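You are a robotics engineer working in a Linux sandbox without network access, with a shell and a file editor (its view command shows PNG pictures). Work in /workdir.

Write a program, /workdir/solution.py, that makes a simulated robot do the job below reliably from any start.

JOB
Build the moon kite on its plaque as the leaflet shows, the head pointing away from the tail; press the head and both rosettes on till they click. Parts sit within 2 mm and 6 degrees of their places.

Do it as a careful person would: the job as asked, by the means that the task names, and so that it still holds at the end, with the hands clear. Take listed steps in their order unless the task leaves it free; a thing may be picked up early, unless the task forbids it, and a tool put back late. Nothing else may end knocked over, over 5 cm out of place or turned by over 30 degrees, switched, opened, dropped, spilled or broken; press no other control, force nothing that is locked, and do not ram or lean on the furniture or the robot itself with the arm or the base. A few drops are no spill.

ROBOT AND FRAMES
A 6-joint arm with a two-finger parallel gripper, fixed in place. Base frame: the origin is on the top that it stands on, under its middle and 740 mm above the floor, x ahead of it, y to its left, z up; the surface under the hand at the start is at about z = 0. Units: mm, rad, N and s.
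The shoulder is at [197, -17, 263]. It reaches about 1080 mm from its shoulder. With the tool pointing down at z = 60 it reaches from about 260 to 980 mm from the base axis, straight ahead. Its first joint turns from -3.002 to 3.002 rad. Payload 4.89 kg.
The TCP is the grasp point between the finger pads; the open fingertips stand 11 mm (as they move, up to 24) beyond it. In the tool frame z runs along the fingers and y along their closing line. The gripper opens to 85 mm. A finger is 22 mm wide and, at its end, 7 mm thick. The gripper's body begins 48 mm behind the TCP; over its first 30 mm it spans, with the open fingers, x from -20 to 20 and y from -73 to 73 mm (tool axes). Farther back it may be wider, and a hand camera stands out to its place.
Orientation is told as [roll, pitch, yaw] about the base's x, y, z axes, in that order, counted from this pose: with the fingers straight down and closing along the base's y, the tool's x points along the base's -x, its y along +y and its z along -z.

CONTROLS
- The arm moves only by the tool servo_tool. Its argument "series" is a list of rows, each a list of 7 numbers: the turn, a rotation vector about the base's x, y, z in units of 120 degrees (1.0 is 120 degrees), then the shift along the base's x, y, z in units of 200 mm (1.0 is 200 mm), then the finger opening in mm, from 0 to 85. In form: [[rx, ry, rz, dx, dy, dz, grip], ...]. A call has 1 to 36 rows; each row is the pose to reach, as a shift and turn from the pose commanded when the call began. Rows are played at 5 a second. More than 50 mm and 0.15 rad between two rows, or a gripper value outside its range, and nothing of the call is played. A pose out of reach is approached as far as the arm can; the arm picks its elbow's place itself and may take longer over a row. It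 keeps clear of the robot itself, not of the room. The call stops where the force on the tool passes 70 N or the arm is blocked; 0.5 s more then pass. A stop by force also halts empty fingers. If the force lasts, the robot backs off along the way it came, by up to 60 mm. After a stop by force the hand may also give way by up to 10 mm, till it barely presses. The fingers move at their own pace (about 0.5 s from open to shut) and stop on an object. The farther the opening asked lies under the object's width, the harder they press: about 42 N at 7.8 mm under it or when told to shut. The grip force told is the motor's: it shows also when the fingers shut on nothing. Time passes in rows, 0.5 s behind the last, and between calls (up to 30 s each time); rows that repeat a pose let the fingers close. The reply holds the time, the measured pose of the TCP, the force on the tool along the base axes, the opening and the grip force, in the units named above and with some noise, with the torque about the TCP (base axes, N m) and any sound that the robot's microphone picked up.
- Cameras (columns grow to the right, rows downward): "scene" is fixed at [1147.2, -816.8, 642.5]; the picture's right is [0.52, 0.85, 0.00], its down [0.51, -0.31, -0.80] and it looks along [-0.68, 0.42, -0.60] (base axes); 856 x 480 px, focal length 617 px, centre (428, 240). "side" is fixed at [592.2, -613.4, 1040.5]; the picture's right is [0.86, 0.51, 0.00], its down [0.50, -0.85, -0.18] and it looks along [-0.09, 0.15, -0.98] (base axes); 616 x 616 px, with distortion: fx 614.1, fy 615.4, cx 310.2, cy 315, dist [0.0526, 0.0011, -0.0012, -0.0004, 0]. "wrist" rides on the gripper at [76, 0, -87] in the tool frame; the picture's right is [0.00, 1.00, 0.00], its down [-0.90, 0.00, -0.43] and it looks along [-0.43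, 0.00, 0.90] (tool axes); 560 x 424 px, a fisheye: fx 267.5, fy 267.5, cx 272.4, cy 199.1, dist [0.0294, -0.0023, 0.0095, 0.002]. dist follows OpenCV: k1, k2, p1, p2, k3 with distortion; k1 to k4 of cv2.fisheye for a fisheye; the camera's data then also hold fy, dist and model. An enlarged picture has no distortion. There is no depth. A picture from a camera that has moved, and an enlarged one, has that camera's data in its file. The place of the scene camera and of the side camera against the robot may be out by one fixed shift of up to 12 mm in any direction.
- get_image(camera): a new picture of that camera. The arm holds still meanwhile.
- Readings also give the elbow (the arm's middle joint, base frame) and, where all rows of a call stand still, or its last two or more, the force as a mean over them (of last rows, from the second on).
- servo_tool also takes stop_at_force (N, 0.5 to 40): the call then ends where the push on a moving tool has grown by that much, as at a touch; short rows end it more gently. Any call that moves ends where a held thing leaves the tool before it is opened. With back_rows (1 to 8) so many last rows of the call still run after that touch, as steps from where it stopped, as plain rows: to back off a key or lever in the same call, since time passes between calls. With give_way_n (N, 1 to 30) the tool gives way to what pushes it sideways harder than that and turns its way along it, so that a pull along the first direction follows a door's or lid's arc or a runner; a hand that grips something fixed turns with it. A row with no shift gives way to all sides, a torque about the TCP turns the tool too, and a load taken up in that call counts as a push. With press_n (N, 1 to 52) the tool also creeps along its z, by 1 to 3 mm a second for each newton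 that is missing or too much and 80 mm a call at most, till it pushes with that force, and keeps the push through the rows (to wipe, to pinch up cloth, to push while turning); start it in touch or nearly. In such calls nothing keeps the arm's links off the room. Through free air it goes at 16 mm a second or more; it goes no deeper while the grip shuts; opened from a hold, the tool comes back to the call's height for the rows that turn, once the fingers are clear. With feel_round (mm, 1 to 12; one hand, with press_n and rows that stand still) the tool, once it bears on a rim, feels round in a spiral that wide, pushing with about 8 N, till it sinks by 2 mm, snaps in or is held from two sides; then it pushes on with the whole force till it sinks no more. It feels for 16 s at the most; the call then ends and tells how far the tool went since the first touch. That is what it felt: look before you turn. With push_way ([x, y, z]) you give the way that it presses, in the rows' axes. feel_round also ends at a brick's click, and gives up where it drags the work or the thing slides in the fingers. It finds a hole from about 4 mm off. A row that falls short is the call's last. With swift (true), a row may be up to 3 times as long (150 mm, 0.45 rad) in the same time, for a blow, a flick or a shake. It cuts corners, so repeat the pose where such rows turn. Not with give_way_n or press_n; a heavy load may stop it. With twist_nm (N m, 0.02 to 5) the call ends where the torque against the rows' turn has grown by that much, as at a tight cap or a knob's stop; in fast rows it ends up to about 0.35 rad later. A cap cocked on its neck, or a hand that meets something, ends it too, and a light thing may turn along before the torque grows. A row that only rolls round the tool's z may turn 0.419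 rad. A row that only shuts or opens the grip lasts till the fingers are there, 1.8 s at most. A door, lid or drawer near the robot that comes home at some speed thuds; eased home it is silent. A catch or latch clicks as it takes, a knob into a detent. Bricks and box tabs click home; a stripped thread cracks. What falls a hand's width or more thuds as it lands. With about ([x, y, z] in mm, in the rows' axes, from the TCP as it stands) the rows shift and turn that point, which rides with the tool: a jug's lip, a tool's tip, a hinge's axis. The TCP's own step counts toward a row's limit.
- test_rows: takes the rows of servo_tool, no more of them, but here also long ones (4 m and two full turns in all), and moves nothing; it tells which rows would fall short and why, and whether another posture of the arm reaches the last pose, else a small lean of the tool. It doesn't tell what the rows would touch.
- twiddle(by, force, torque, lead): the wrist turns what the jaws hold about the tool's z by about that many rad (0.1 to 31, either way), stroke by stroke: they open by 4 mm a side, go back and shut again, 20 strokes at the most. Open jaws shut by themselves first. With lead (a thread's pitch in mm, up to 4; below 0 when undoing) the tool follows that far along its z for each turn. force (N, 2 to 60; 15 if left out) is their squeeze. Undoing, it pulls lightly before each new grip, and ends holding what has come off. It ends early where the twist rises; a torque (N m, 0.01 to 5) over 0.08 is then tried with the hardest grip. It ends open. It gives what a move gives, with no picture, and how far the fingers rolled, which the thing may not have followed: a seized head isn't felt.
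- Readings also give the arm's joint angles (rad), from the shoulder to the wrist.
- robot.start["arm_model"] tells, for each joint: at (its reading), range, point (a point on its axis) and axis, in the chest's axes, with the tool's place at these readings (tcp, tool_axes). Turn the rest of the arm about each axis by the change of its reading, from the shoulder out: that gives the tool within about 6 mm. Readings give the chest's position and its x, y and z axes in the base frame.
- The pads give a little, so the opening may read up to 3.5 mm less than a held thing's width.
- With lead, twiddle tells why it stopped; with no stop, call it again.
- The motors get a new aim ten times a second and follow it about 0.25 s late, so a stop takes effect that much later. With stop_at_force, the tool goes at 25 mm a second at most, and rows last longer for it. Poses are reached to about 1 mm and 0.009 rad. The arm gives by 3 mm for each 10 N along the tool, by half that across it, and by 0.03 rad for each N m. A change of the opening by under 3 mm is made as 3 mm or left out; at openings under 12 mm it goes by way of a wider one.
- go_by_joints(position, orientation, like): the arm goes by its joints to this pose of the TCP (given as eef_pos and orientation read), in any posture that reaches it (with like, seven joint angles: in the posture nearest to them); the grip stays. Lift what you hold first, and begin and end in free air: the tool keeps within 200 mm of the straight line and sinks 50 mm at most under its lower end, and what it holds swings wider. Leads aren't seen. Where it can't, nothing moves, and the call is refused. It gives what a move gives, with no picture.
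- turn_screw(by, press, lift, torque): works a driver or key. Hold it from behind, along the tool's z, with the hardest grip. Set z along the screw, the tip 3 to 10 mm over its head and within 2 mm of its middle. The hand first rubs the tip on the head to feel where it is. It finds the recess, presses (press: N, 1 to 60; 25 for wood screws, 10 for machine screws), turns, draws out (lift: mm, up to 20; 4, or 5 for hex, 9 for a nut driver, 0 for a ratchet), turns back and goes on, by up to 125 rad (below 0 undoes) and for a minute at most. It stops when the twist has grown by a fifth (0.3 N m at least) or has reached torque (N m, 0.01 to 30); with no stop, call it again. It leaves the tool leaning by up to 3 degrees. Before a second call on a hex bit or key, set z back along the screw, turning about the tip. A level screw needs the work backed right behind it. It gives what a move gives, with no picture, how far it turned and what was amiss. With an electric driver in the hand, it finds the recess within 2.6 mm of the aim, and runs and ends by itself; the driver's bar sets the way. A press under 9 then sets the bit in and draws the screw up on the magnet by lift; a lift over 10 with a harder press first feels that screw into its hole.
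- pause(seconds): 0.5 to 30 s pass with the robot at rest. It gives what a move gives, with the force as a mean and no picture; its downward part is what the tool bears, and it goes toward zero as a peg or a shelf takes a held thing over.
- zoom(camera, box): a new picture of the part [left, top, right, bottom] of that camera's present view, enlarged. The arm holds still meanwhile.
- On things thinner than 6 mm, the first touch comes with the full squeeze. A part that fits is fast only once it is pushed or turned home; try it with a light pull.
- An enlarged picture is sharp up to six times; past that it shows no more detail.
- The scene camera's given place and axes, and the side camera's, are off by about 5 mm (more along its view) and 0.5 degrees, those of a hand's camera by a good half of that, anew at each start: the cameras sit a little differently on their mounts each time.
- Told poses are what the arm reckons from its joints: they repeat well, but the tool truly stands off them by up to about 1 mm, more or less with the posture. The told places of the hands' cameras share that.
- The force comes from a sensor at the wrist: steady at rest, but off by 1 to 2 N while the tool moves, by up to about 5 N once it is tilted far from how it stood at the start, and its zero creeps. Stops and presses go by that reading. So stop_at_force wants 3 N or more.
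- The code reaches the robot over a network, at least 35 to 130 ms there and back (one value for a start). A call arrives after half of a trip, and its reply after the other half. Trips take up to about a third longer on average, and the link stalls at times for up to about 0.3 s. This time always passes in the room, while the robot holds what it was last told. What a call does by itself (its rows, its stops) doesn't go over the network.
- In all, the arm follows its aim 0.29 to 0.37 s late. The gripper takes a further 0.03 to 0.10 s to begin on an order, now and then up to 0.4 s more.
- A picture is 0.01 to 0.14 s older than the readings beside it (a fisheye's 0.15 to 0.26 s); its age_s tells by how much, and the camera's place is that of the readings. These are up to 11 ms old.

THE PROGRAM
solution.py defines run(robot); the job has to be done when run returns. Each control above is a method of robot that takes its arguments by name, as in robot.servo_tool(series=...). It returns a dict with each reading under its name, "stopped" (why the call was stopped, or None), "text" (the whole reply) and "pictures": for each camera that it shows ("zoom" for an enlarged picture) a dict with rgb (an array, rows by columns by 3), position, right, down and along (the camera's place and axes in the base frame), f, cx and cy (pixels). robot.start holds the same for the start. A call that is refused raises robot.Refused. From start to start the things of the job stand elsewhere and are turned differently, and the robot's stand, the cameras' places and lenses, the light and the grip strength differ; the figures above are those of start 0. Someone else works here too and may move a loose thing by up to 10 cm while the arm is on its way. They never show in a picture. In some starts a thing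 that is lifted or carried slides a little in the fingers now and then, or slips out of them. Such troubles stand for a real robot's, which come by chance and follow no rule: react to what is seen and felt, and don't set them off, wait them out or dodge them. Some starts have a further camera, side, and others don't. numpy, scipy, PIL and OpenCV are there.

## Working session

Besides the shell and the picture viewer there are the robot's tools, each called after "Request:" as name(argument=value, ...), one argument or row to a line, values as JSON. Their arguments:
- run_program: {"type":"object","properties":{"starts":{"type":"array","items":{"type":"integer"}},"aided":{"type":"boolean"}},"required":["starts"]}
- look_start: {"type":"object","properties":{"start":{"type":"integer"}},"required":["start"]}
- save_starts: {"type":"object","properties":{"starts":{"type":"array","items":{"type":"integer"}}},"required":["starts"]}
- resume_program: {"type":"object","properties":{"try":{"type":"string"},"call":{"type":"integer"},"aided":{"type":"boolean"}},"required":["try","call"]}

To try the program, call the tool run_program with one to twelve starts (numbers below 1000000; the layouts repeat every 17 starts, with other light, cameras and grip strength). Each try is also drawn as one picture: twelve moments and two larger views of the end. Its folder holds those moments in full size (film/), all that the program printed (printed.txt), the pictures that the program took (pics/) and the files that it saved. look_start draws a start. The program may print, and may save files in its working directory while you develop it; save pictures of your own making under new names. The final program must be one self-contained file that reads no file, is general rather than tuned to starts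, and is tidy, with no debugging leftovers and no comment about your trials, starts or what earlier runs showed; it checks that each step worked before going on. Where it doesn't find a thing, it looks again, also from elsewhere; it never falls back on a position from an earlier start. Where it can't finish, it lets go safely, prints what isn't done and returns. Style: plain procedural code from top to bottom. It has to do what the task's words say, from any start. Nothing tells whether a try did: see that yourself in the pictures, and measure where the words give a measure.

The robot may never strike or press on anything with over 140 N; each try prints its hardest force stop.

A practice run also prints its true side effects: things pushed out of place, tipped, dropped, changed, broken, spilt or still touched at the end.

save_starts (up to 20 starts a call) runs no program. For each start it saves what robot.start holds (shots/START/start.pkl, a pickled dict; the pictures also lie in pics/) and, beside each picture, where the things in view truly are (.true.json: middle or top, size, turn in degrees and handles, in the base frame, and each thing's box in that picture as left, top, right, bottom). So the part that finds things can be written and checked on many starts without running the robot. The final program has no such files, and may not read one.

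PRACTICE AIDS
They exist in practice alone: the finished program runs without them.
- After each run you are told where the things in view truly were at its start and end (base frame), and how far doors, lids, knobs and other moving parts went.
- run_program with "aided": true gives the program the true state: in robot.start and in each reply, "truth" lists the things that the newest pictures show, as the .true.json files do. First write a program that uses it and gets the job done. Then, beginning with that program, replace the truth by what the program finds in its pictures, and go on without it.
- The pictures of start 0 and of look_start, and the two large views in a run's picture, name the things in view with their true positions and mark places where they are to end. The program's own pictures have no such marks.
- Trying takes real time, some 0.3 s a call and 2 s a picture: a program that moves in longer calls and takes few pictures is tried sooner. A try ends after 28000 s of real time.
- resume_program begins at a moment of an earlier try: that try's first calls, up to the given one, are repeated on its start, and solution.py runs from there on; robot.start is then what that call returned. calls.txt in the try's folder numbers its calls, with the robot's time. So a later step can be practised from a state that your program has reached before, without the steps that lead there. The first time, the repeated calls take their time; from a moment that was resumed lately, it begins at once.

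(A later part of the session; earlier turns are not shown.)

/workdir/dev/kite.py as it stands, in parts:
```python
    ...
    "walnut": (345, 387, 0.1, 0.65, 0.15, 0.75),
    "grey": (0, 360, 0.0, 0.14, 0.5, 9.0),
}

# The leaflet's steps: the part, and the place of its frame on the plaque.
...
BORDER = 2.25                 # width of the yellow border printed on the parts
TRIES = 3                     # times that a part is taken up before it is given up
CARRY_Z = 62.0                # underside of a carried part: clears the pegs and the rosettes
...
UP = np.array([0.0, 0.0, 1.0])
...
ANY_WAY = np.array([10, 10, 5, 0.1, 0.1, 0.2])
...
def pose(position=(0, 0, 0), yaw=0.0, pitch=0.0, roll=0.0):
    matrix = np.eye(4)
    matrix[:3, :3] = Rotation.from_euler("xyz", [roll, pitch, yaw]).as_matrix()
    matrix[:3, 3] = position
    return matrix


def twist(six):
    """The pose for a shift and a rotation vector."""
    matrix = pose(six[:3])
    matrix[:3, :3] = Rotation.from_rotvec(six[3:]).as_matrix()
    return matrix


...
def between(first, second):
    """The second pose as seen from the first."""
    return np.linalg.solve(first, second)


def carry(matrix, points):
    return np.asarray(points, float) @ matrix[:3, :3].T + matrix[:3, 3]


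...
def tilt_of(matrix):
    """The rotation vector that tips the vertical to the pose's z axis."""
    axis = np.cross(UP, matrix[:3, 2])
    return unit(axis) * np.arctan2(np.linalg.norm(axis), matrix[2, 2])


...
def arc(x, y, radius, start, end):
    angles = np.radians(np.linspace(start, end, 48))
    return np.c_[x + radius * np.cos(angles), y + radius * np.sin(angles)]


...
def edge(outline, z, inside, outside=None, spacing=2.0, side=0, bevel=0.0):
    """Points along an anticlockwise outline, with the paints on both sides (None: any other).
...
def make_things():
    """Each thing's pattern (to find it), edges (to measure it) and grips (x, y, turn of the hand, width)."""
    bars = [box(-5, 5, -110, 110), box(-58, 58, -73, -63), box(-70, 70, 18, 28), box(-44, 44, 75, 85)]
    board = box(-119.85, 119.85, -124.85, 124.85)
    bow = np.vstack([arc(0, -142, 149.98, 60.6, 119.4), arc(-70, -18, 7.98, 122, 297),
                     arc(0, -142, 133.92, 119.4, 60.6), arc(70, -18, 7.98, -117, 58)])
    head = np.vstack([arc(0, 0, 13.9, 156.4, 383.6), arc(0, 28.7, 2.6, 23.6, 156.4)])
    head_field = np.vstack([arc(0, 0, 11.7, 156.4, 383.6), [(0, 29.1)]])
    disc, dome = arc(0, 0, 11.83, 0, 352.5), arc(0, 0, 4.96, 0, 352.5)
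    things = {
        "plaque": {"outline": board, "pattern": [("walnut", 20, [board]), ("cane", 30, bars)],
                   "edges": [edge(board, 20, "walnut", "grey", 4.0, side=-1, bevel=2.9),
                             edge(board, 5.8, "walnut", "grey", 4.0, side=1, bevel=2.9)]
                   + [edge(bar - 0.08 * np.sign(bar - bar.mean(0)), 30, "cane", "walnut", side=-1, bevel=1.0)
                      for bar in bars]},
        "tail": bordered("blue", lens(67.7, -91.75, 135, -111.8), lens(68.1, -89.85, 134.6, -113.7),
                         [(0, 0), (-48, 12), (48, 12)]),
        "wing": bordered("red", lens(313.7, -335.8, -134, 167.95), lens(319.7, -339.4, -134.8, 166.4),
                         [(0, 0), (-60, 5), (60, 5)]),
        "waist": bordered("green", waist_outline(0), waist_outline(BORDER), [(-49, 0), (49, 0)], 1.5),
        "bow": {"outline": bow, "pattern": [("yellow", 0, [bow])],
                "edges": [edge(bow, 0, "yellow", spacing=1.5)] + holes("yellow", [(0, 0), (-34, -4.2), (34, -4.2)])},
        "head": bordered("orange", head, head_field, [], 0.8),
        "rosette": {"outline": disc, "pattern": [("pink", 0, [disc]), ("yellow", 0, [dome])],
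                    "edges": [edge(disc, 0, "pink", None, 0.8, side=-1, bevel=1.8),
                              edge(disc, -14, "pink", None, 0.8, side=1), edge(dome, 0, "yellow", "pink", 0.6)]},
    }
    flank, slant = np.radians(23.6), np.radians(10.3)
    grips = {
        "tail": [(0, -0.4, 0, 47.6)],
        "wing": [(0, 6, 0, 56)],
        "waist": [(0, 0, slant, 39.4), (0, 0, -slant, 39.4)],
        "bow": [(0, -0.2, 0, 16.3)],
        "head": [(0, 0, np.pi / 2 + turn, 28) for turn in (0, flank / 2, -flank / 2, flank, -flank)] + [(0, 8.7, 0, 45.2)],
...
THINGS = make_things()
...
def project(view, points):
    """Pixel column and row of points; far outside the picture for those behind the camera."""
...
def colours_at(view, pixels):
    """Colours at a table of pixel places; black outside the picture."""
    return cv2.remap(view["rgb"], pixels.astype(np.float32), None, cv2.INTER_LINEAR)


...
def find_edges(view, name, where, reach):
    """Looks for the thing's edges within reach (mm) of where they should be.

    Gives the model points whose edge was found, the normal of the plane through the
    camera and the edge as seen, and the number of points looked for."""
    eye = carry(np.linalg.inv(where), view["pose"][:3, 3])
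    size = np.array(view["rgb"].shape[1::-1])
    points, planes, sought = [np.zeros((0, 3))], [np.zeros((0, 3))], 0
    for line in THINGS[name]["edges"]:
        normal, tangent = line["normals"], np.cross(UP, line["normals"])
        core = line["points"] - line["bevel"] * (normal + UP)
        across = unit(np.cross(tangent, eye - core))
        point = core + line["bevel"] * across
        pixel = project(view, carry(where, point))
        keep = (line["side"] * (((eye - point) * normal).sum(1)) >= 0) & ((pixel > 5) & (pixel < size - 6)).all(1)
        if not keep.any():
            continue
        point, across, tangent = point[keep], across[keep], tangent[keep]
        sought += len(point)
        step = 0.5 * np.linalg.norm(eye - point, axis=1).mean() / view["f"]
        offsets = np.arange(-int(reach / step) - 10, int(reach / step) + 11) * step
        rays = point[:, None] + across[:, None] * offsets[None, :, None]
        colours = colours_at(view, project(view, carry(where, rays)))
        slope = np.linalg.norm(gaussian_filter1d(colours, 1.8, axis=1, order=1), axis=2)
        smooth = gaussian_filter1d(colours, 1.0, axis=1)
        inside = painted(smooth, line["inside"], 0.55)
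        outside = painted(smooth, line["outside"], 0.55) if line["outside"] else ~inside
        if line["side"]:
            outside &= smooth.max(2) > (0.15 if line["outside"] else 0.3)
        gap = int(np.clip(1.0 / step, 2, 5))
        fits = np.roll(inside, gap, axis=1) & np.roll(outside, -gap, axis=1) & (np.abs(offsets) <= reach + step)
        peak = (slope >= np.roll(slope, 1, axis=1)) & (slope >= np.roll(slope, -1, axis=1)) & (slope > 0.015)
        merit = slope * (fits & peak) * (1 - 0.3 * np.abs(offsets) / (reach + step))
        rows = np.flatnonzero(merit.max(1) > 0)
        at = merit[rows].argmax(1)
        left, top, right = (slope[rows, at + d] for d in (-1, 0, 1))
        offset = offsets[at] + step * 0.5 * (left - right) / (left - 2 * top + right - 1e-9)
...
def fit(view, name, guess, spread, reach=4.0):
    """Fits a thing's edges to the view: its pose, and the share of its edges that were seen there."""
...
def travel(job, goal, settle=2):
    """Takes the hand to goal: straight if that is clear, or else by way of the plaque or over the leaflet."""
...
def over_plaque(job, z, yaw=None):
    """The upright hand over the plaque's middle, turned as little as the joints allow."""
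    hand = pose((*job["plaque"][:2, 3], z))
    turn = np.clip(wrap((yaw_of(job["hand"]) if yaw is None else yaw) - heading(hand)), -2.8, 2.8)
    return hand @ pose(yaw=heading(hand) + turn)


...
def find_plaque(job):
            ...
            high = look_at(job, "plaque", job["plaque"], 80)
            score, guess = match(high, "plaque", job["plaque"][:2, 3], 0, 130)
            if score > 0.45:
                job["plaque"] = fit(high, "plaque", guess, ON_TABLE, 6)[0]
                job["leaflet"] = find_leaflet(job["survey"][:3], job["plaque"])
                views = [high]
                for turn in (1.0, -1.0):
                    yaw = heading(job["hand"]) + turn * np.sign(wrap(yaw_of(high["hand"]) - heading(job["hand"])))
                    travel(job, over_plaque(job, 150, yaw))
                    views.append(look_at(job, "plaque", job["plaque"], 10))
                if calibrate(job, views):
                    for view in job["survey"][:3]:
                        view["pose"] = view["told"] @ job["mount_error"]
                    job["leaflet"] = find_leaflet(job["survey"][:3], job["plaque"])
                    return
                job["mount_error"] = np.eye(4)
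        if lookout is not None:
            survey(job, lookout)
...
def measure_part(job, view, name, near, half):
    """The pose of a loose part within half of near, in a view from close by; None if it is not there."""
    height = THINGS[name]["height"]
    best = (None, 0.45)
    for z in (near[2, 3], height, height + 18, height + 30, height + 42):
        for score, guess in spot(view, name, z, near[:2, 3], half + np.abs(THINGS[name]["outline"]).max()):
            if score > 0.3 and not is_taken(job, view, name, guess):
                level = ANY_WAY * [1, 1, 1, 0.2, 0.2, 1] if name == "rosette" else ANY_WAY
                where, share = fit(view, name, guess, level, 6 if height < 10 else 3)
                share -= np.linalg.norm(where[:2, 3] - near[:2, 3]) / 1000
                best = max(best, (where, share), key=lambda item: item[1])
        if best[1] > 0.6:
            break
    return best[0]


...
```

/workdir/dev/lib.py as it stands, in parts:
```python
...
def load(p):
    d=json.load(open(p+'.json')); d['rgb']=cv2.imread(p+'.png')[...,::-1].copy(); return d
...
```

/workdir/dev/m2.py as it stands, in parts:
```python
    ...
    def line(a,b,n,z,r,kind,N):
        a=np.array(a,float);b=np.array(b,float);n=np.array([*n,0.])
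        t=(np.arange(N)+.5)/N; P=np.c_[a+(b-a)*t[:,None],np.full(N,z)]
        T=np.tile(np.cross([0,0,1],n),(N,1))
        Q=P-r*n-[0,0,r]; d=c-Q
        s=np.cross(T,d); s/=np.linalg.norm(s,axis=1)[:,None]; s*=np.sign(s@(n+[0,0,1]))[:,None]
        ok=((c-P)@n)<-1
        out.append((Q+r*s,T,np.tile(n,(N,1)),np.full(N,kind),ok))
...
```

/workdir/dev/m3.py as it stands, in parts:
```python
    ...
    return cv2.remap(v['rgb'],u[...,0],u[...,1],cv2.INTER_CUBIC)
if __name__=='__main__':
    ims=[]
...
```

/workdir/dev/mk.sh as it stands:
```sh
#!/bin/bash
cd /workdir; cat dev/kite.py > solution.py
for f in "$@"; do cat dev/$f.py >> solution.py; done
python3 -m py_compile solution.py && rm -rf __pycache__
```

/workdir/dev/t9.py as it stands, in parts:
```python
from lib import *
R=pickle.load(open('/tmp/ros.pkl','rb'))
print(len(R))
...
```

View /workdir/v/a.png

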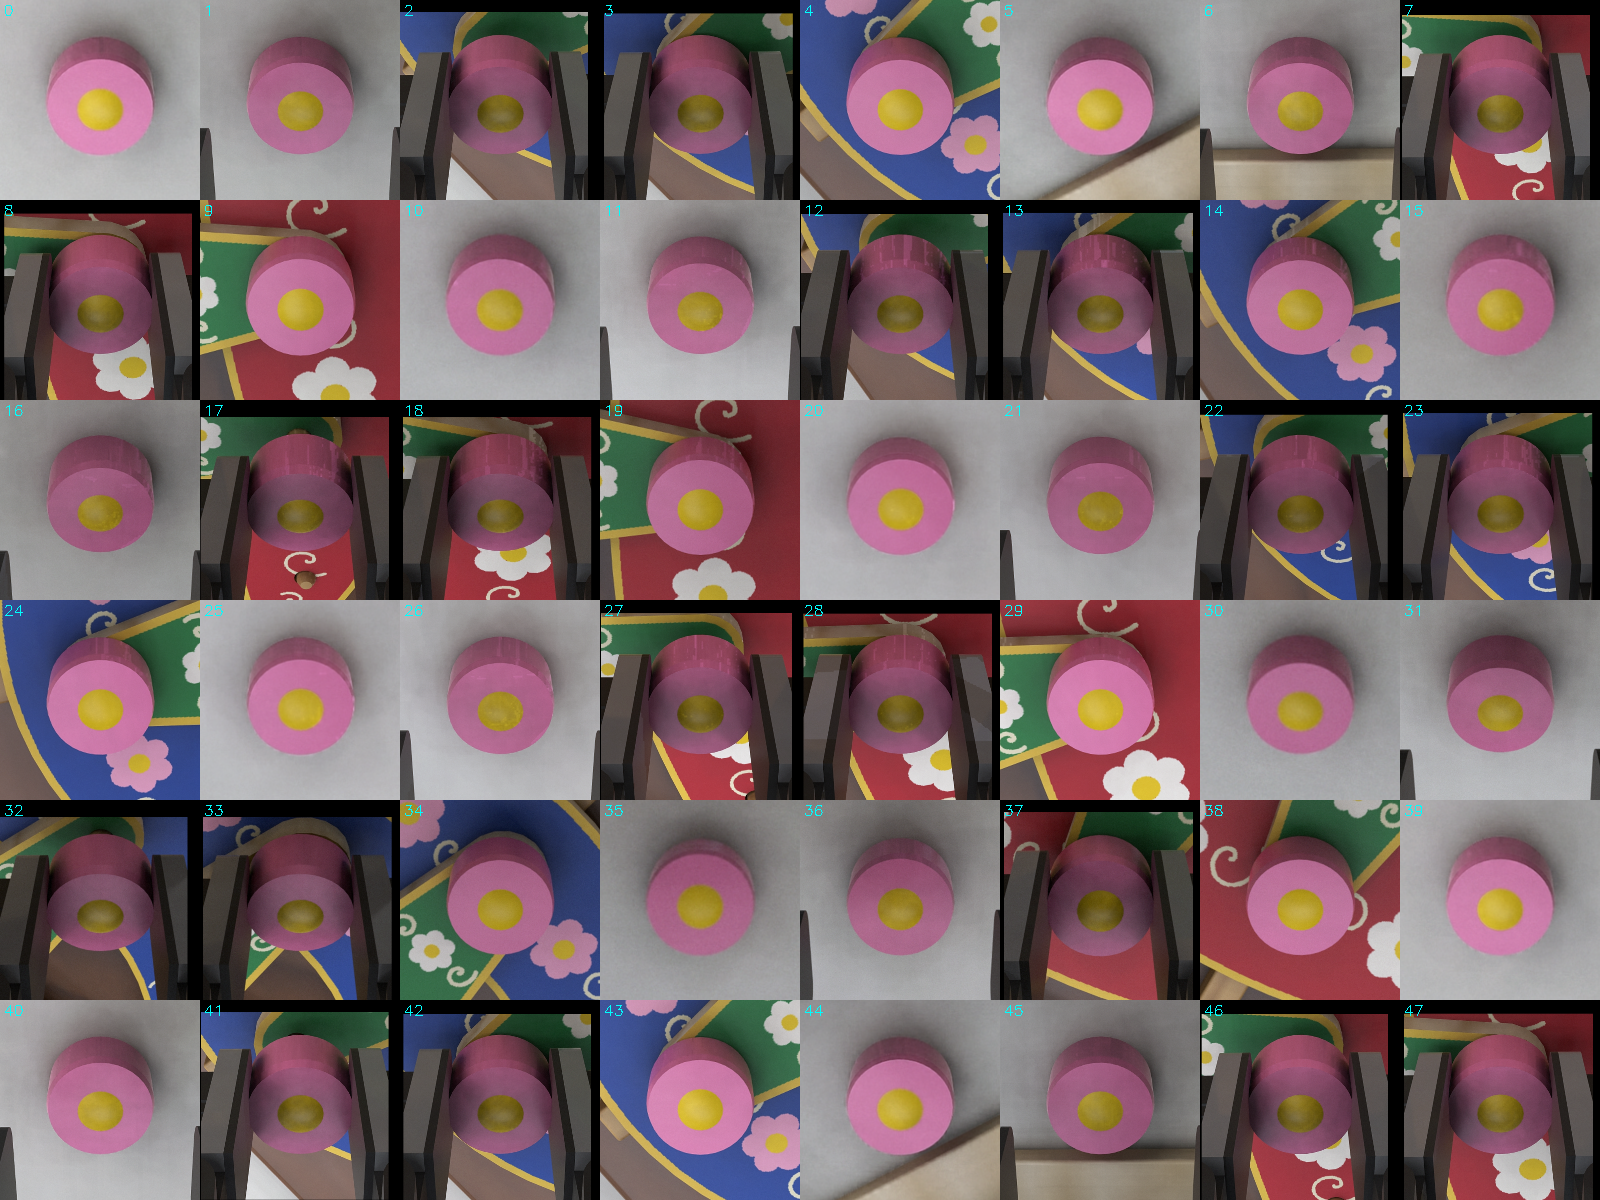

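View /workdir/v/b.png

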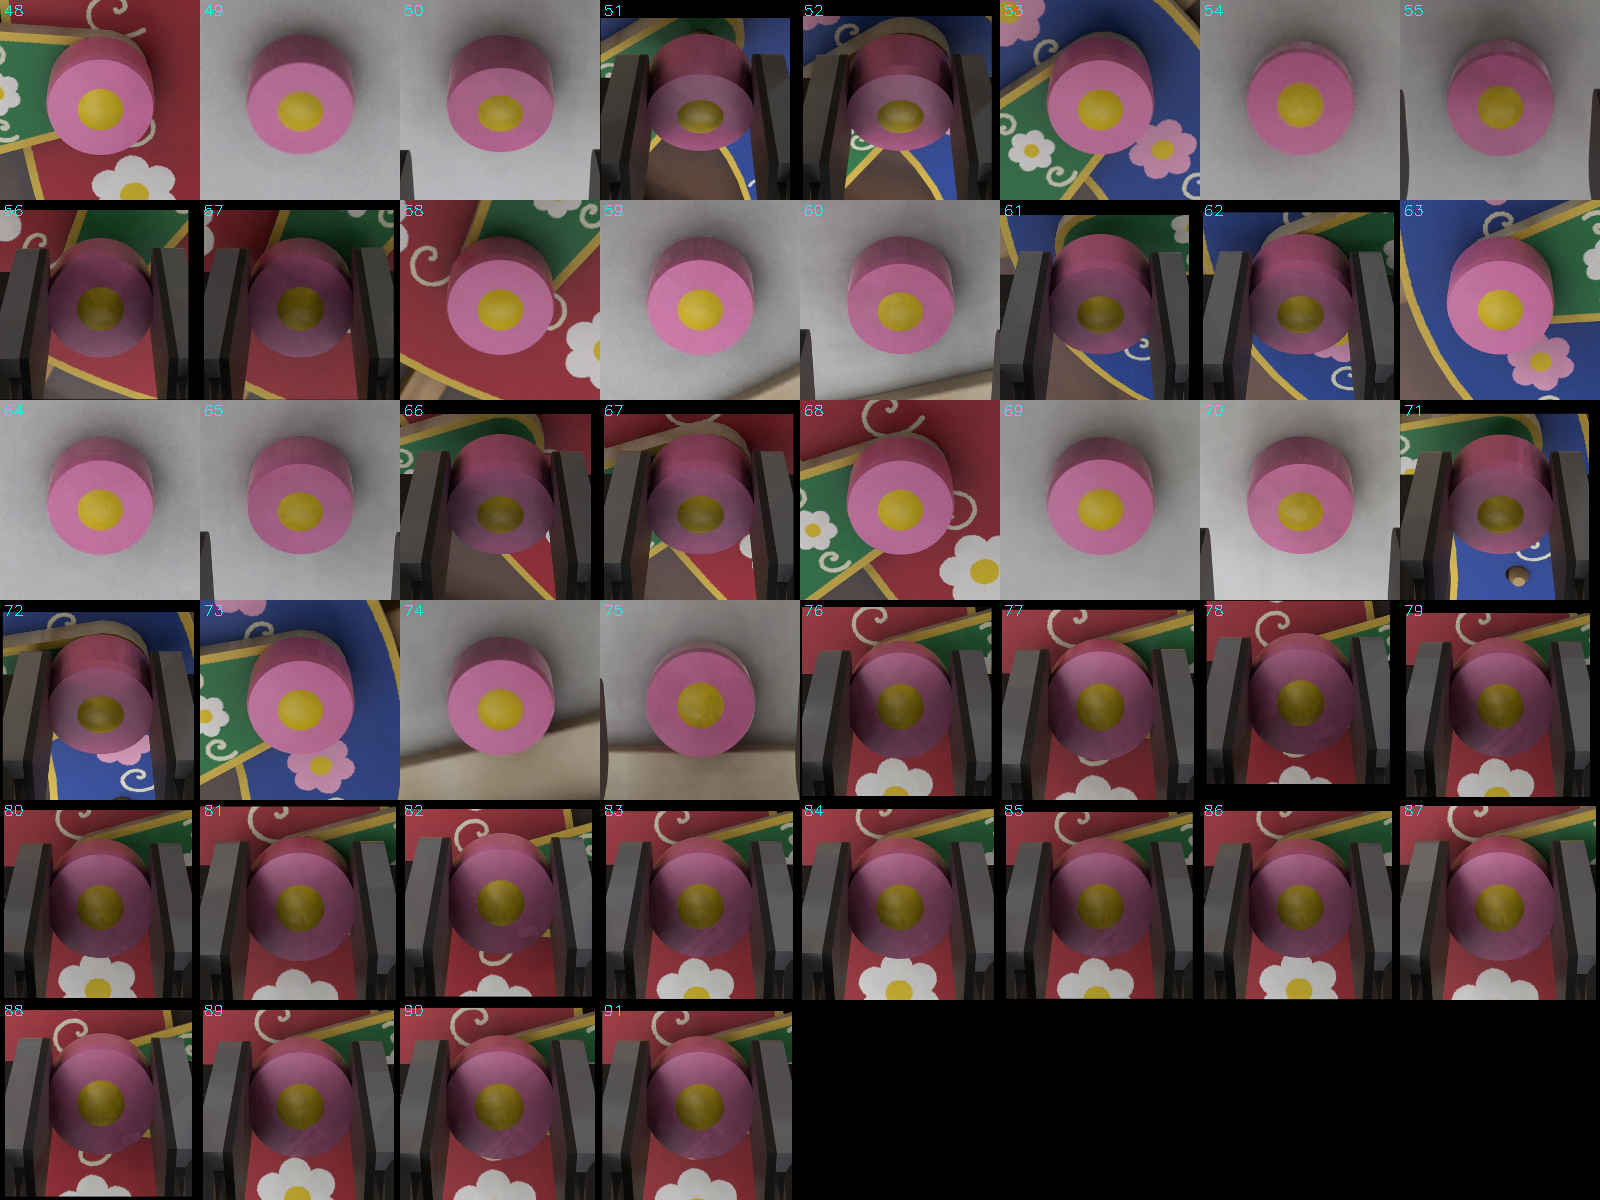

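```bash
cd /workdir && cat > dev/t10.py <<'EOF'
from lib import *
R=pickle.load(open('/tmp/ros.pkl','rb'))
tiles=[]
for i in [1,21,31,50,55,75,24,53,58,22,51,56,71,76,80,91]:
    run,f,v=R[i]; v=dict(v,rgb=v['rgb'].astype(np.float32))
    w=f['pose']
    if f['ctx']=='examine':
        eye=v['pose'][:3,3]; p=w[:3,3]; p=eye+(p-eye)*(14-eye[2])/(p[2]-eye[2]); w=pose(p)
    eye=carry(np.linalg.inv(w),v['pose'][:3,3]); a0=np.arctan2(eye[1],eye[0])
    A,Rr=np.meshgrid(a0+np.radians(np.arange(-180,180,.5)),np.arange(3,16,.075))
    P=np.stack([Rr*np.cos(A),Rr*np.sin(A),0*A],-1)
    c=colours_at(v,project(v,carry(w,P)))
    t=np.clip(c[...,::-1]**.7*230,0,255).astype(np.uint8).copy()
    for r in (5,11,12):
        y=int(round((r-3)/.075)); t[y,::12]=(255,255,0)
    cv2.putText(t,str(i),(3,15),0,.5,(255,255,255),1); tiles.append(t)
cv2.imwrite('v/a.png',np.vstack([np.hstack(tiles[i:i+2]) for i in range(0,len(tiles),2)]))
EOF
python3 dev/t10.py
```

```text
(no output)
```

View /workdir/v/a.png

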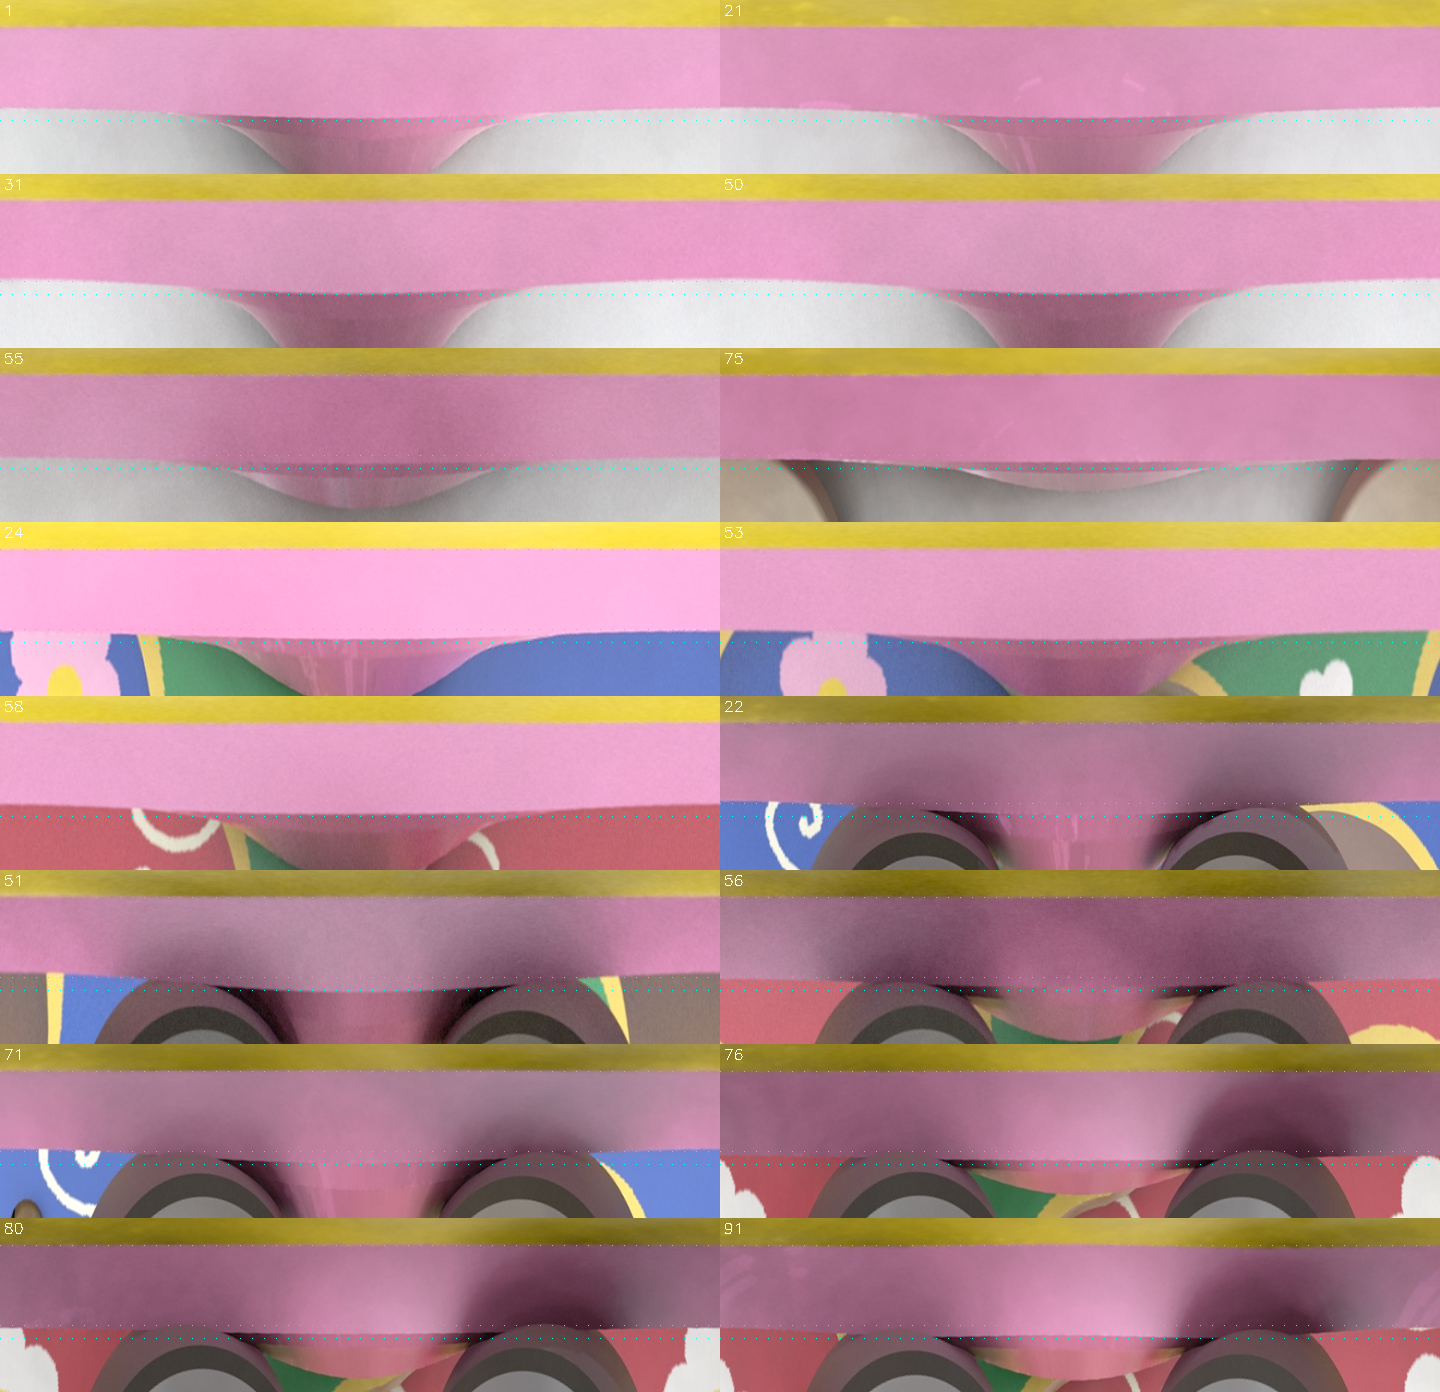

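```bash
cd /workdir && python3 - <<'EOF'
s=open('dev/kite.py').read()
s=s.replace('''    "grey": (0, 360, 0.0, 0.14, 0.5, 9.0),
''','''    "grey": (0, 360, 0.0, 0.14, 0.5, 9.0),
    "any": (0, 360, 0.0, 1.0, 0.0, 9.0),
''')
s=s.replace('''    for line in THINGS[name]["edges"]:
        normal, tangent''','''    for line in THINGS[name]["edges"]:
        if line["outside"] == "any" and reach > 1.2:
            continue
        normal, tangent''')
s=s.replace('''        if line["side"]:
            outside &= smooth''','''        if line["side"] and line["outside"] != "any":
            outside &= smooth''')
open('dev/kite.py','w').write(s)
EOF
cat > dev/t11.py <<'EOF'
from lib import *
import kite
R=pickle.load(open('/tmp/ros.pkl','rb'))
R=[(r,f,dict(v,rgb=v['rgb'].astype(np.float32))) for r,f,v in R]
def model(rr=11.45,rz=-.5,dr=5.0,fr=11.85,fz=-14,foot=True):
    rim=arc(0,0,rr,0,352.5)
    e=[edge(arc(0,0,dr,0,352.5),0,"yellow","pink",0.6),edge(rim,rz,"pink",None,0.8,side=-1),edge(rim,rz,"pink","any",0.8,side=1)]
    if foot: e.append(edge(arc(0,0,fr,0,352.5),fz,"any","any",0.8,side=1))
    THINGS['rosette']['edges']=e
def guess_of(f,v):
    w=f['pose']; eye=v['pose'][:3,3]; p=w[:3,3]
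    z={'examine':14,'inspect':56}.get(f['ctx'])
    if z is None: z=p[2] if abs(np.degrees(np.arccos(w[2,2])))<1 else None
    if z is None: return None
    return pose(eye+(p-eye)*(z-eye[2])/(p[2]-eye[2]))
if __name__=='__main__':
  for kw in [dict(foot=False),dict(),dict(rr=11.4),dict(rr=11.5),dict(rz=-.3),dict(rz=-.7),dict(fr=11.6),dict(fr=12)]:
    model(**kw); out={}
    for i,(r,f,v) in enumerate(R):
        g=guess_of(f,v)
        if g is None: continue
        w,s=fit(v,'rosette',g,ANY_WAY,3)
        ax=v['hand'][:3,1]
        out.setdefault((f['ctx'],v['f']>1200),[]).append([w[2,3]-g[2,3],np.degrees(tilt_of(w)@ax),np.degrees(tilt_of(w)@np.cross(ax,UP)),s])
    print(kw)
    for k,a in out.items(): a=np.array(a); print('   ',k,len(a),'mean',a.mean(0),'sd',a.std(0))
EOF
python3 dev/t11.py
```

```text
{'foot': False}
    ('examine', False) 16 mean [0.58 0.48 0.06 0.99] sd [0.36 0.55 0.14 0.01]
    ('examine', True) 16 mean [ 0.5   0.58 -0.02  0.95] sd [0.53 0.84 0.1  0.03]
    ('see_in_hand', True) 32 mean [0.56 0.4  0.06 0.84] sd [0.37 0.41 0.21 0.04]
    ('inspect', True) 15 mean [ 0.99  0.44 -0.02  0.95] sd [0.17 0.13 0.1  0.04]
{}
    ('examine', False) 16 mean [ 0.03 -0.34  0.12  0.98] sd [0.32 0.13 0.18 0.01]
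    ('examine', True) 16 mean [-0.15 -0.37 -0.07  0.95] sd [0.38 0.23 0.09 0.03]
    ('see_in_hand', True) 32 mean [ 0.08 -0.14  0.01  0.86] sd [0.57 0.51 0.25 0.03]
    ('inspect', True) 15 mean [ 0.67 -0.05  0.02  0.92] sd [0.42 0.59 0.18 0.05]
{'rr': 11.4}
    ('examine', False) 16 mean [ 0.49 -0.65  0.11  0.98] sd [0.37 0.14 0.16 0.02]
    ('examine', True) 16 mean [ 0.17 -0.66 -0.07  0.94] sd [0.43 0.23 0.09 0.04]
    ('see_in_hand', True) 32 mean [ 0.27 -0.4   0.01  0.86] sd [0.63 0.5  0.25 0.03]
    ('inspect', True) 15 mean [ 1.2  -0.21  0.04  0.91] sd [0.64 0.87 0.22 0.06]
{'rr': 11.5}
    ('examine', False) 16 mean [-0.44 -0.04  0.14  0.98] sd [0.28 0.12 0.19 0.01]
    ('examine', True) 16 mean [-0.48 -0.08 -0.06  0.95] sd [0.33 0.24 0.08 0.03]
    ('see_in_hand', True) 32 mean [-0.12  0.13  0.02  0.86] sd [0.52 0.51 0.25 0.03]
    ('inspect', True) 15 mean [ 0.16  0.13 -0.01  0.93] sd [0.32 0.43 0.15 0.04]
{'rz': -0.3}
    ('examine', False) 16 mean [-0.22 -0.54  0.13  0.97] sd [0.34 0.16 0.19 0.02]
    ('examine', True) 16 mean [-0.4  -0.58 -0.09  0.94] sd [0.41 0.3  0.09 0.04]
    ('see_in_hand', True) 32 mean [-0.23 -0.05  0.01  0.83] sd [0.62 0.6  0.29 0.05]
    ('inspect', True) 15 mean [0.65 0.01 0.08 0.91] sd [0.68 0.98 0.29 0.06]
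{'rz': -0.7}
    ('examine', False) 16 mean [ 0.31 -0.17  0.12  0.98] sd [0.28 0.11 0.17 0.01]
    ('examine', True) 16 mean [ 0.12 -0.24 -0.05  0.95] sd [0.35 0.19 0.09 0.04]
    ('see_in_hand', True) 32 mean [ 0.35 -0.12  0.03  0.86] sd [0.54 0.5  0.23 0.04]
    ('inspect', True) 15 mean [ 0.81 -0.05 -0.03  0.93] sd [0.31 0.42 0.13 0.04]
{'fr': 11.6}
    ('examine', False) 16 mean [0.83 0.71 0.23 0.98] sd [0.26 0.16 0.28 0.02]
    ('examine', True) 16 mean [ 0.57  0.6  -0.08  0.93] sd [0.34 0.32 0.09 0.03]
    ('see_in_hand', True) 32 mean [0.77 0.74 0.04 0.85] sd [0.51 0.62 0.23 0.03]
    ('inspect', True) 15 mean [ 1.31  0.78 -0.07  0.92] sd [0.17 0.13 0.17 0.04]
{'fr': 12}
    ('examine', False) 16 mean [-0.49 -1.01  0.04  0.98] sd [0.35 0.1  0.1  0.02]
    ('examine', True) 16 mean [-0.63 -1.01 -0.07  0.95] sd [0.4  0.18 0.09 0.03]
    ('see_in_hand', True) 32 mean [-0.33 -0.66 -0.    0.86] sd [0.61 0.44 0.29 0.03]
    ('inspect', True) 15 mean [ 0.41 -0.41  0.05  0.91] sd [0.88 1.17 0.22 0.06]
```

```bash
cd /workdir && cat > dev/t12.py <<'EOF'
from t11 import *
for kw in [dict(rr=11.5,rz=-.6,fr=11.83),dict(rr=11.52,rz=-.6,fr=11.85,dr=5.04),dict(rr=11.55,rz=-.7,fr=11.88,dr=5.04),dict(rr=11.5,rz=-.6,fr=11.83,dr=4.96),dict(rr=11.5,rz=-.5,fr=11.7,fz=-14.3),dict(rr=11.5,rz=-.6,fr=12,fz=-13.7)]:
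    model(**kw); out={}
    for i,(r,f,v) in enumerate(R):
        g=guess_of(f,v)
        if g is None: continue
        w,s=fit(v,'rosette',g,ANY_WAY,3)
        ax=v['hand'][:3,1]
        out.setdefault((f['ctx'],v['f']>1200),[]).append([w[2,3]-g[2,3],np.degrees(tilt_of(w)@ax),np.degrees(tilt_of(w)@np.cross(ax,UP)),s])
    print(kw)
    for k,a in out.items(): a=np.array(a); print('   ',k,len(a),'mean',a.mean(0),'sd',a.std(0))
model(rr=11.5,rz=-.6,fr=11.83)
rng=np.random.default_rng(0)
hold=between(R[76][2]['hand'],R[76][1]['pose'])
for i in range(76,92):
    r,f,v=R[i]; res=[]
    for k in range(4):
        g=v['hand']@hold@twist(rng.normal(size=6)*[1,1,1,.03,.03,0]*(k>0))
        w,s=fit(v,'rosette',g,ANY_WAY,3); res.append(p6(between(v['hand'],w))+' %.2f'%s)
    print(i,*res[:3])
EOF
python3 dev/t12.py
```

```text
{'rr': 11.5, 'rz': -0.6, 'fr': 11.83}
    ('examine', False) 16 mean [-0.25  0.11  0.19  0.98] sd [0.26 0.1  0.22 0.01]
    ('examine', True) 16 mean [-0.29  0.05 -0.03  0.94] sd [0.3  0.22 0.08 0.03]
    ('see_in_hand', True) 32 mean [0.08 0.19 0.02 0.86] sd [0.5  0.52 0.25 0.04]
    ('inspect', True) 15 mean [ 0.26  0.17 -0.02  0.93] sd [0.16 0.14 0.11 0.04]
{'rr': 11.52, 'rz': -0.6, 'fr': 11.85, 'dr': 5.04}
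    ('examine', False) 16 mean [-0.56  0.16  0.16  0.98] sd [0.25 0.12 0.2  0.01]
    ('examine', True) 16 mean [-0.54  0.11 -0.06  0.95] sd [0.29 0.23 0.09 0.03]
    ('see_in_hand', True) 32 mean [-0.12  0.25  0.02  0.86] sd [0.47 0.52 0.22 0.04]
    ('inspect', True) 15 mean [-0.06  0.22 -0.04  0.93] sd [0.17 0.1  0.13 0.04]
{'rr': 11.55, 'rz': -0.7, 'fr': 11.88, 'dr': 5.04}
    ('examine', False) 16 mean [-0.79  0.28  0.15  0.98] sd [0.22 0.1  0.19 0.01]
    ('examine', True) 16 mean [-0.69  0.21 -0.05  0.95] sd [0.26 0.2  0.09 0.03]
    ('see_in_hand', True) 32 mean [-0.19  0.3   0.04  0.86] sd [0.43 0.5  0.21 0.04]
    ('inspect', True) 15 mean [-0.3   0.3  -0.04  0.94] sd [0.17 0.09 0.12 0.04]
{'rr': 11.5, 'rz': -0.6, 'fr': 11.83, 'dr': 4.96}
    ('examine', False) 16 mean [-0.16  0.09  0.18  0.98] sd [0.26 0.09 0.2  0.01]
    ('examine', True) 16 mean [-0.21  0.01 -0.04  0.94] sd [0.32 0.21 0.09 0.03]
    ('see_in_hand', True) 32 mean [0.14 0.14 0.03 0.86] sd [0.51 0.52 0.25 0.04]
    ('inspect', True) 15 mean [ 0.41  0.18 -0.    0.93] sd [0.26 0.33 0.11 0.05]
{'rr': 11.5, 'rz': -0.5, 'fr': 11.7, 'fz': -14.3}
    ('examine', False) 16 mean [-0.25  0.23  0.18  0.98] sd [0.3  0.17 0.26 0.01]
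    ('examine', True) 16 mean [-0.35  0.1  -0.1   0.93] sd [0.38 0.36 0.09 0.03]
    ('see_in_hand', True) 32 mean [-0.02  0.25  0.04  0.85] sd [0.57 0.62 0.25 0.03]
    ('inspect', True) 15 mean [ 0.46  0.5  -0.01  0.91] sd [0.42 0.56 0.24 0.05]
{'rr': 11.5, 'rz': -0.6, 'fr': 12, 'fz': -13.7}
    ('examine', False) 16 mean [-0.55 -0.26  0.04  0.98] sd [0.23 0.1  0.11 0.01]
    ('examine', True) 16 mean [-0.55 -0.27 -0.05  0.95] sd [0.26 0.1  0.09 0.03]
    ('see_in_hand', True) 32 mean [-0.06 -0.01  0.04  0.86] sd [0.44 0.39 0.28 0.04]
    ('inspect', True) 15 mean [-0.06 -0.2  -0.    0.93] sd [0.21 0.27 0.11 0.04]
76 (-0.81 0.56 -14.71 | -0.51 -21.09 0.21) 0.85 (-0.81 0.56 -14.71 | -0.52 -21.09 0.18) 0.84 (-0.81 0.56 -14.71 | -0.51 -21.09 0.19) 0.84
77 (-0.81 0.57 -14.69 | -0.36 -21.14 0.21) 0.85 (-0.81 0.57 -14.69 | -0.36 -21.14 0.23) 0.85 (-0.82 0.57 -14.69 | -0.35 -21.15 0.25) 0.85
78 (-0.38 0.54 -12.06 | 0.00 -18.53 0.20) 0.86 (-0.38 0.54 -12.06 | -0.01 -18.54 0.26) 0.86 (-0.38 0.54 -12.06 | 0.01 -18.53 0.17) 0.86
79 (-0.38 0.55 -12.07 | 0.12 -18.55 0.21) 0.85 (-0.38 0.55 -12.07 | 0.13 -18.56 0.17) 0.85 (-0.38 0.54 -12.07 | 0.11 -18.57 0.30) 0.85
80 (-0.41 0.56 -12.01 | -0.06 -18.54 0.20) 0.86 (-0.42 0.56 -12.00 | -0.05 -18.54 0.13) 0.86 (-0.41 0.56 -12.01 | -0.06 -18.54 0.21) 0.86
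81 (-0.42 0.56 -11.99 | -0.06 -18.48 0.20) 0.86 (-0.42 0.56 -12.00 | -0.06 -18.49 0.14) 0.86 (-0.42 0.56 -11.99 | -0.07 -18.47 0.26) 0.86
82 (-0.47 0.57 -11.91 | 0.05 -18.57 0.21) 0.86 (-0.47 0.57 -11.91 | 0.06 -18.56 0.17) 0.86 (-0.47 0.58 -11.92 | 0.04 -18.55 0.05) 0.86
83 (-0.44 0.58 -11.95 | -0.00 -18.51 0.21) 0.87 (-0.44 0.57 -11.96 | -0.01 -18.51 0.29) 0.87 (-0.44 0.58 -11.95 | 0.00 -18.52 0.20) 0.87
84 (-0.39 0.57 -12.04 | 0.00 -18.58 0.21) 0.88 (-0.39 0.57 -12.05 | 0.00 -18.59 0.18) 0.88 (-0.39 0.57 -12.04 | 0.01 -18.58 0.13) 0.88
85 (-0.46 0.57 -11.93 | -0.03 -18.49 0.20) 0.86 (-0.46 0.57 -11.93 | -0.03 -18.48 0.28) 0.86 (-0.46 0.57 -11.93 | -0.01 -18.48 0.10) 0.87
86 (-0.40 0.56 -12.02 | 0.01 -18.57 0.21) 0.87 (-0.40 0.56 -12.02 | 0.02 -18.56 0.13) 0.87 (-0.40 0.56 -12.03 | 0.04 -18.58 0.27) 0.87
87 (-0.37 0.57 -12.06 | -0.02 -18.56 0.20) 0.88 (-0.36 0.57 -12.07 | -0.02 -18.57 0.13) 0.88 (-0.36 0.57 -12.07 | -0.03 -18.56 0.29) 0.88
88 (-0.45 0.57 -11.95 | 0.01 -18.52 0.21) 0.86 (-0.45 0.57 -11.95 | 0.00 -18.53 0.24) 0.86 (-0.45 0.57 -11.94 | 0.00 -18.49 -0.04) 0.86
89 (-0.39 0.56 -12.03 | 0.05 -18.50 0.21) 0.84 (-0.40 0.56 -12.02 | 0.05 -18.49 0.18) 0.84 (-0.40 0.56 -12.02 | 0.05 -18.49 0.18) 0.84
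90 (-0.39 0.57 -12.05 | -0.04 -18.58 0.20) 0.87 (-0.38 0.57 -12.05 | -0.01 -18.60 0.12) 0.88 (-0.37 0.56 -12.06 | -0.02 -18.59 0.34) 0.87
91 (-0.41 0.55 -12.05 | 0.01 -18.76 0.20) 0.87 (-0.40 0.54 -12.06 | 0.01 -18.76 0.25) 0.87 (-0.40 0.55 -12.06 | 0.01 -18.75 0.16) 0.87
```

```bash
cd /workdir && python3 - <<'EOF'
s=open('dev/kite.py').read()
s=s.replace('''    disc, dome = arc(0, 0, 11.83, 0, 352.5), arc(0, 0, 4.96, 0, 352.5)
''','''    disc, rim, heart = (arc(0, 0, radius, 0, 352.5) for radius in (11.95, 11.5, 5.0))
''')
s=s.replace('''[("pink", 0, [disc]), ("yellow", 0, [dome])],
                    "edges": [edge(disc, 0, "pink", None, 0.8, side=-1, bevel=1.8),
                              edge(disc, -14, "pink", None, 0.8, side=1), edge(dome, 0, "yellow", "pink", 0.6)]},''','''[("pink", 0, [disc]), ("yellow", 0, [heart])],
                    "edges": [edge(heart, 0, "yellow", "pink", 0.6), edge(rim, -0.6, "pink", None, 0.8, side=-1),
                              edge(rim, -0.6, "pink", "any", 0.8, side=1), edge(disc, -13.7, "any", "any", 0.8, side=1)]},''')
s=s.replace("TRIES = 3    ","TRIES = 7    ")
s=s.replace('''                level = ANY_WAY * [1, 1, 1, 0.2, 0.2, 1] if name == "rosette" else ANY_WAY
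                where, share = fit(view, name, guess, level, 6 if height < 10 else 3)''','''                where, share = fit(view, name, guess, ANY_WAY, 6 if height < 10 else 3)''')
s=s.replace('''                    travel(job, over_plaque(job, 150, yaw))
''','''                    travel(job, over_plaque(job, 150, yaw) @ pose((0, 45 * turn, 0)))
''')
open('dev/kite.py','w').write(s)
import cv2,numpy as np
ims=[cv2.resize(cv2.imread(f'shots/{i}/pics/000_scene.png'),(535,300),interpolation=cv2.INTER_AREA) for i in range(15)]
cv2.imwrite('v/a.png',np.vstack([np.hstack(ims[i:i+3]) for i in range(0,15,3)]))
EOF
ls shots/0 shots/0/pics
```

```text
shots/0:
pics
start.pkl

shots/0/pics:
000_scene.json
000_scene.png
000_scene.true.json
000_side.json
000_side.png
000_side.true.json
000_wrist.json
000_wrist.png
000_wrist.true.json
```

View /workdir/v/a.png

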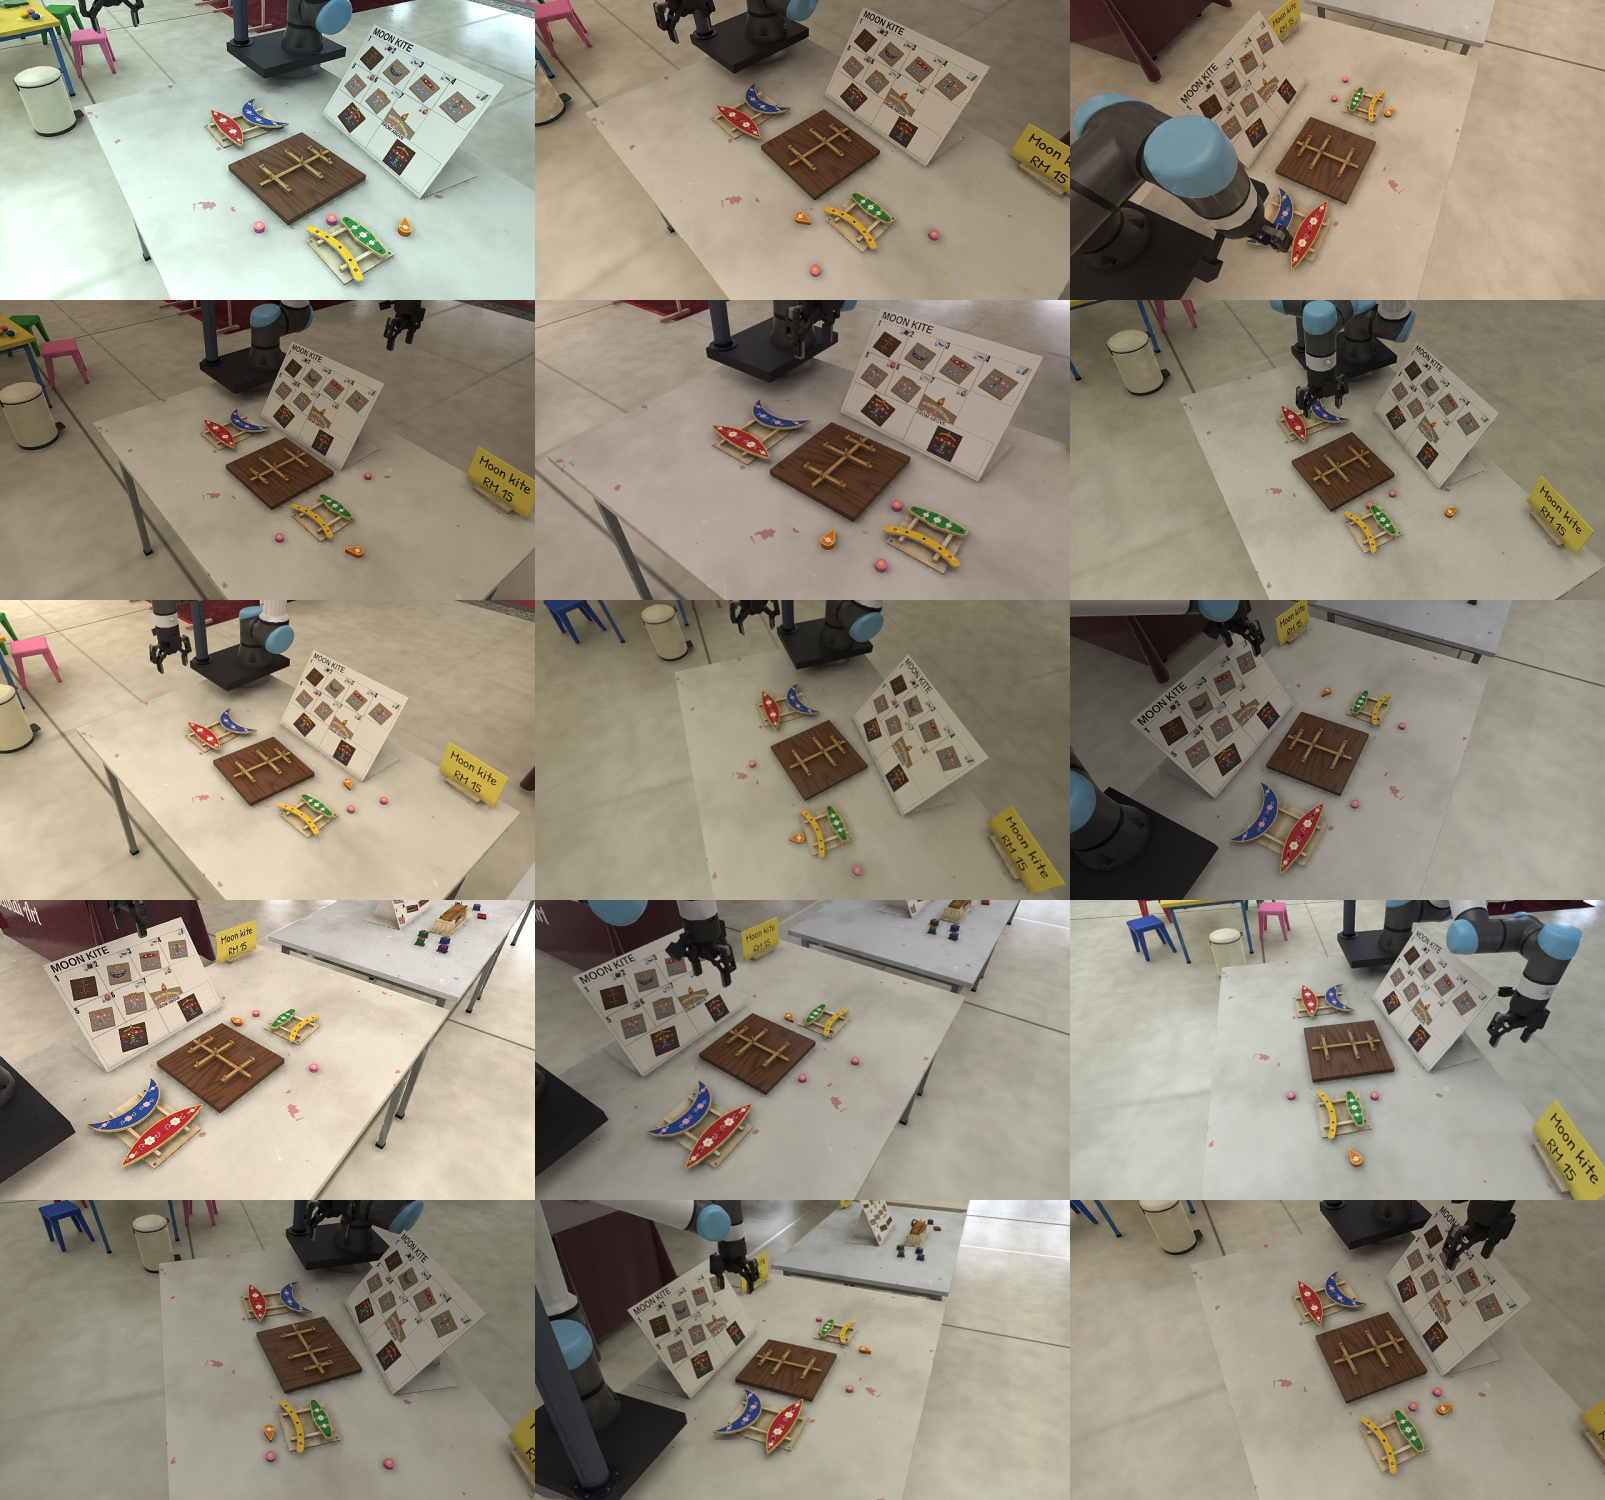

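```bash
cd /workdir && dev/mk.sh debug
```

```text
(no output)
```

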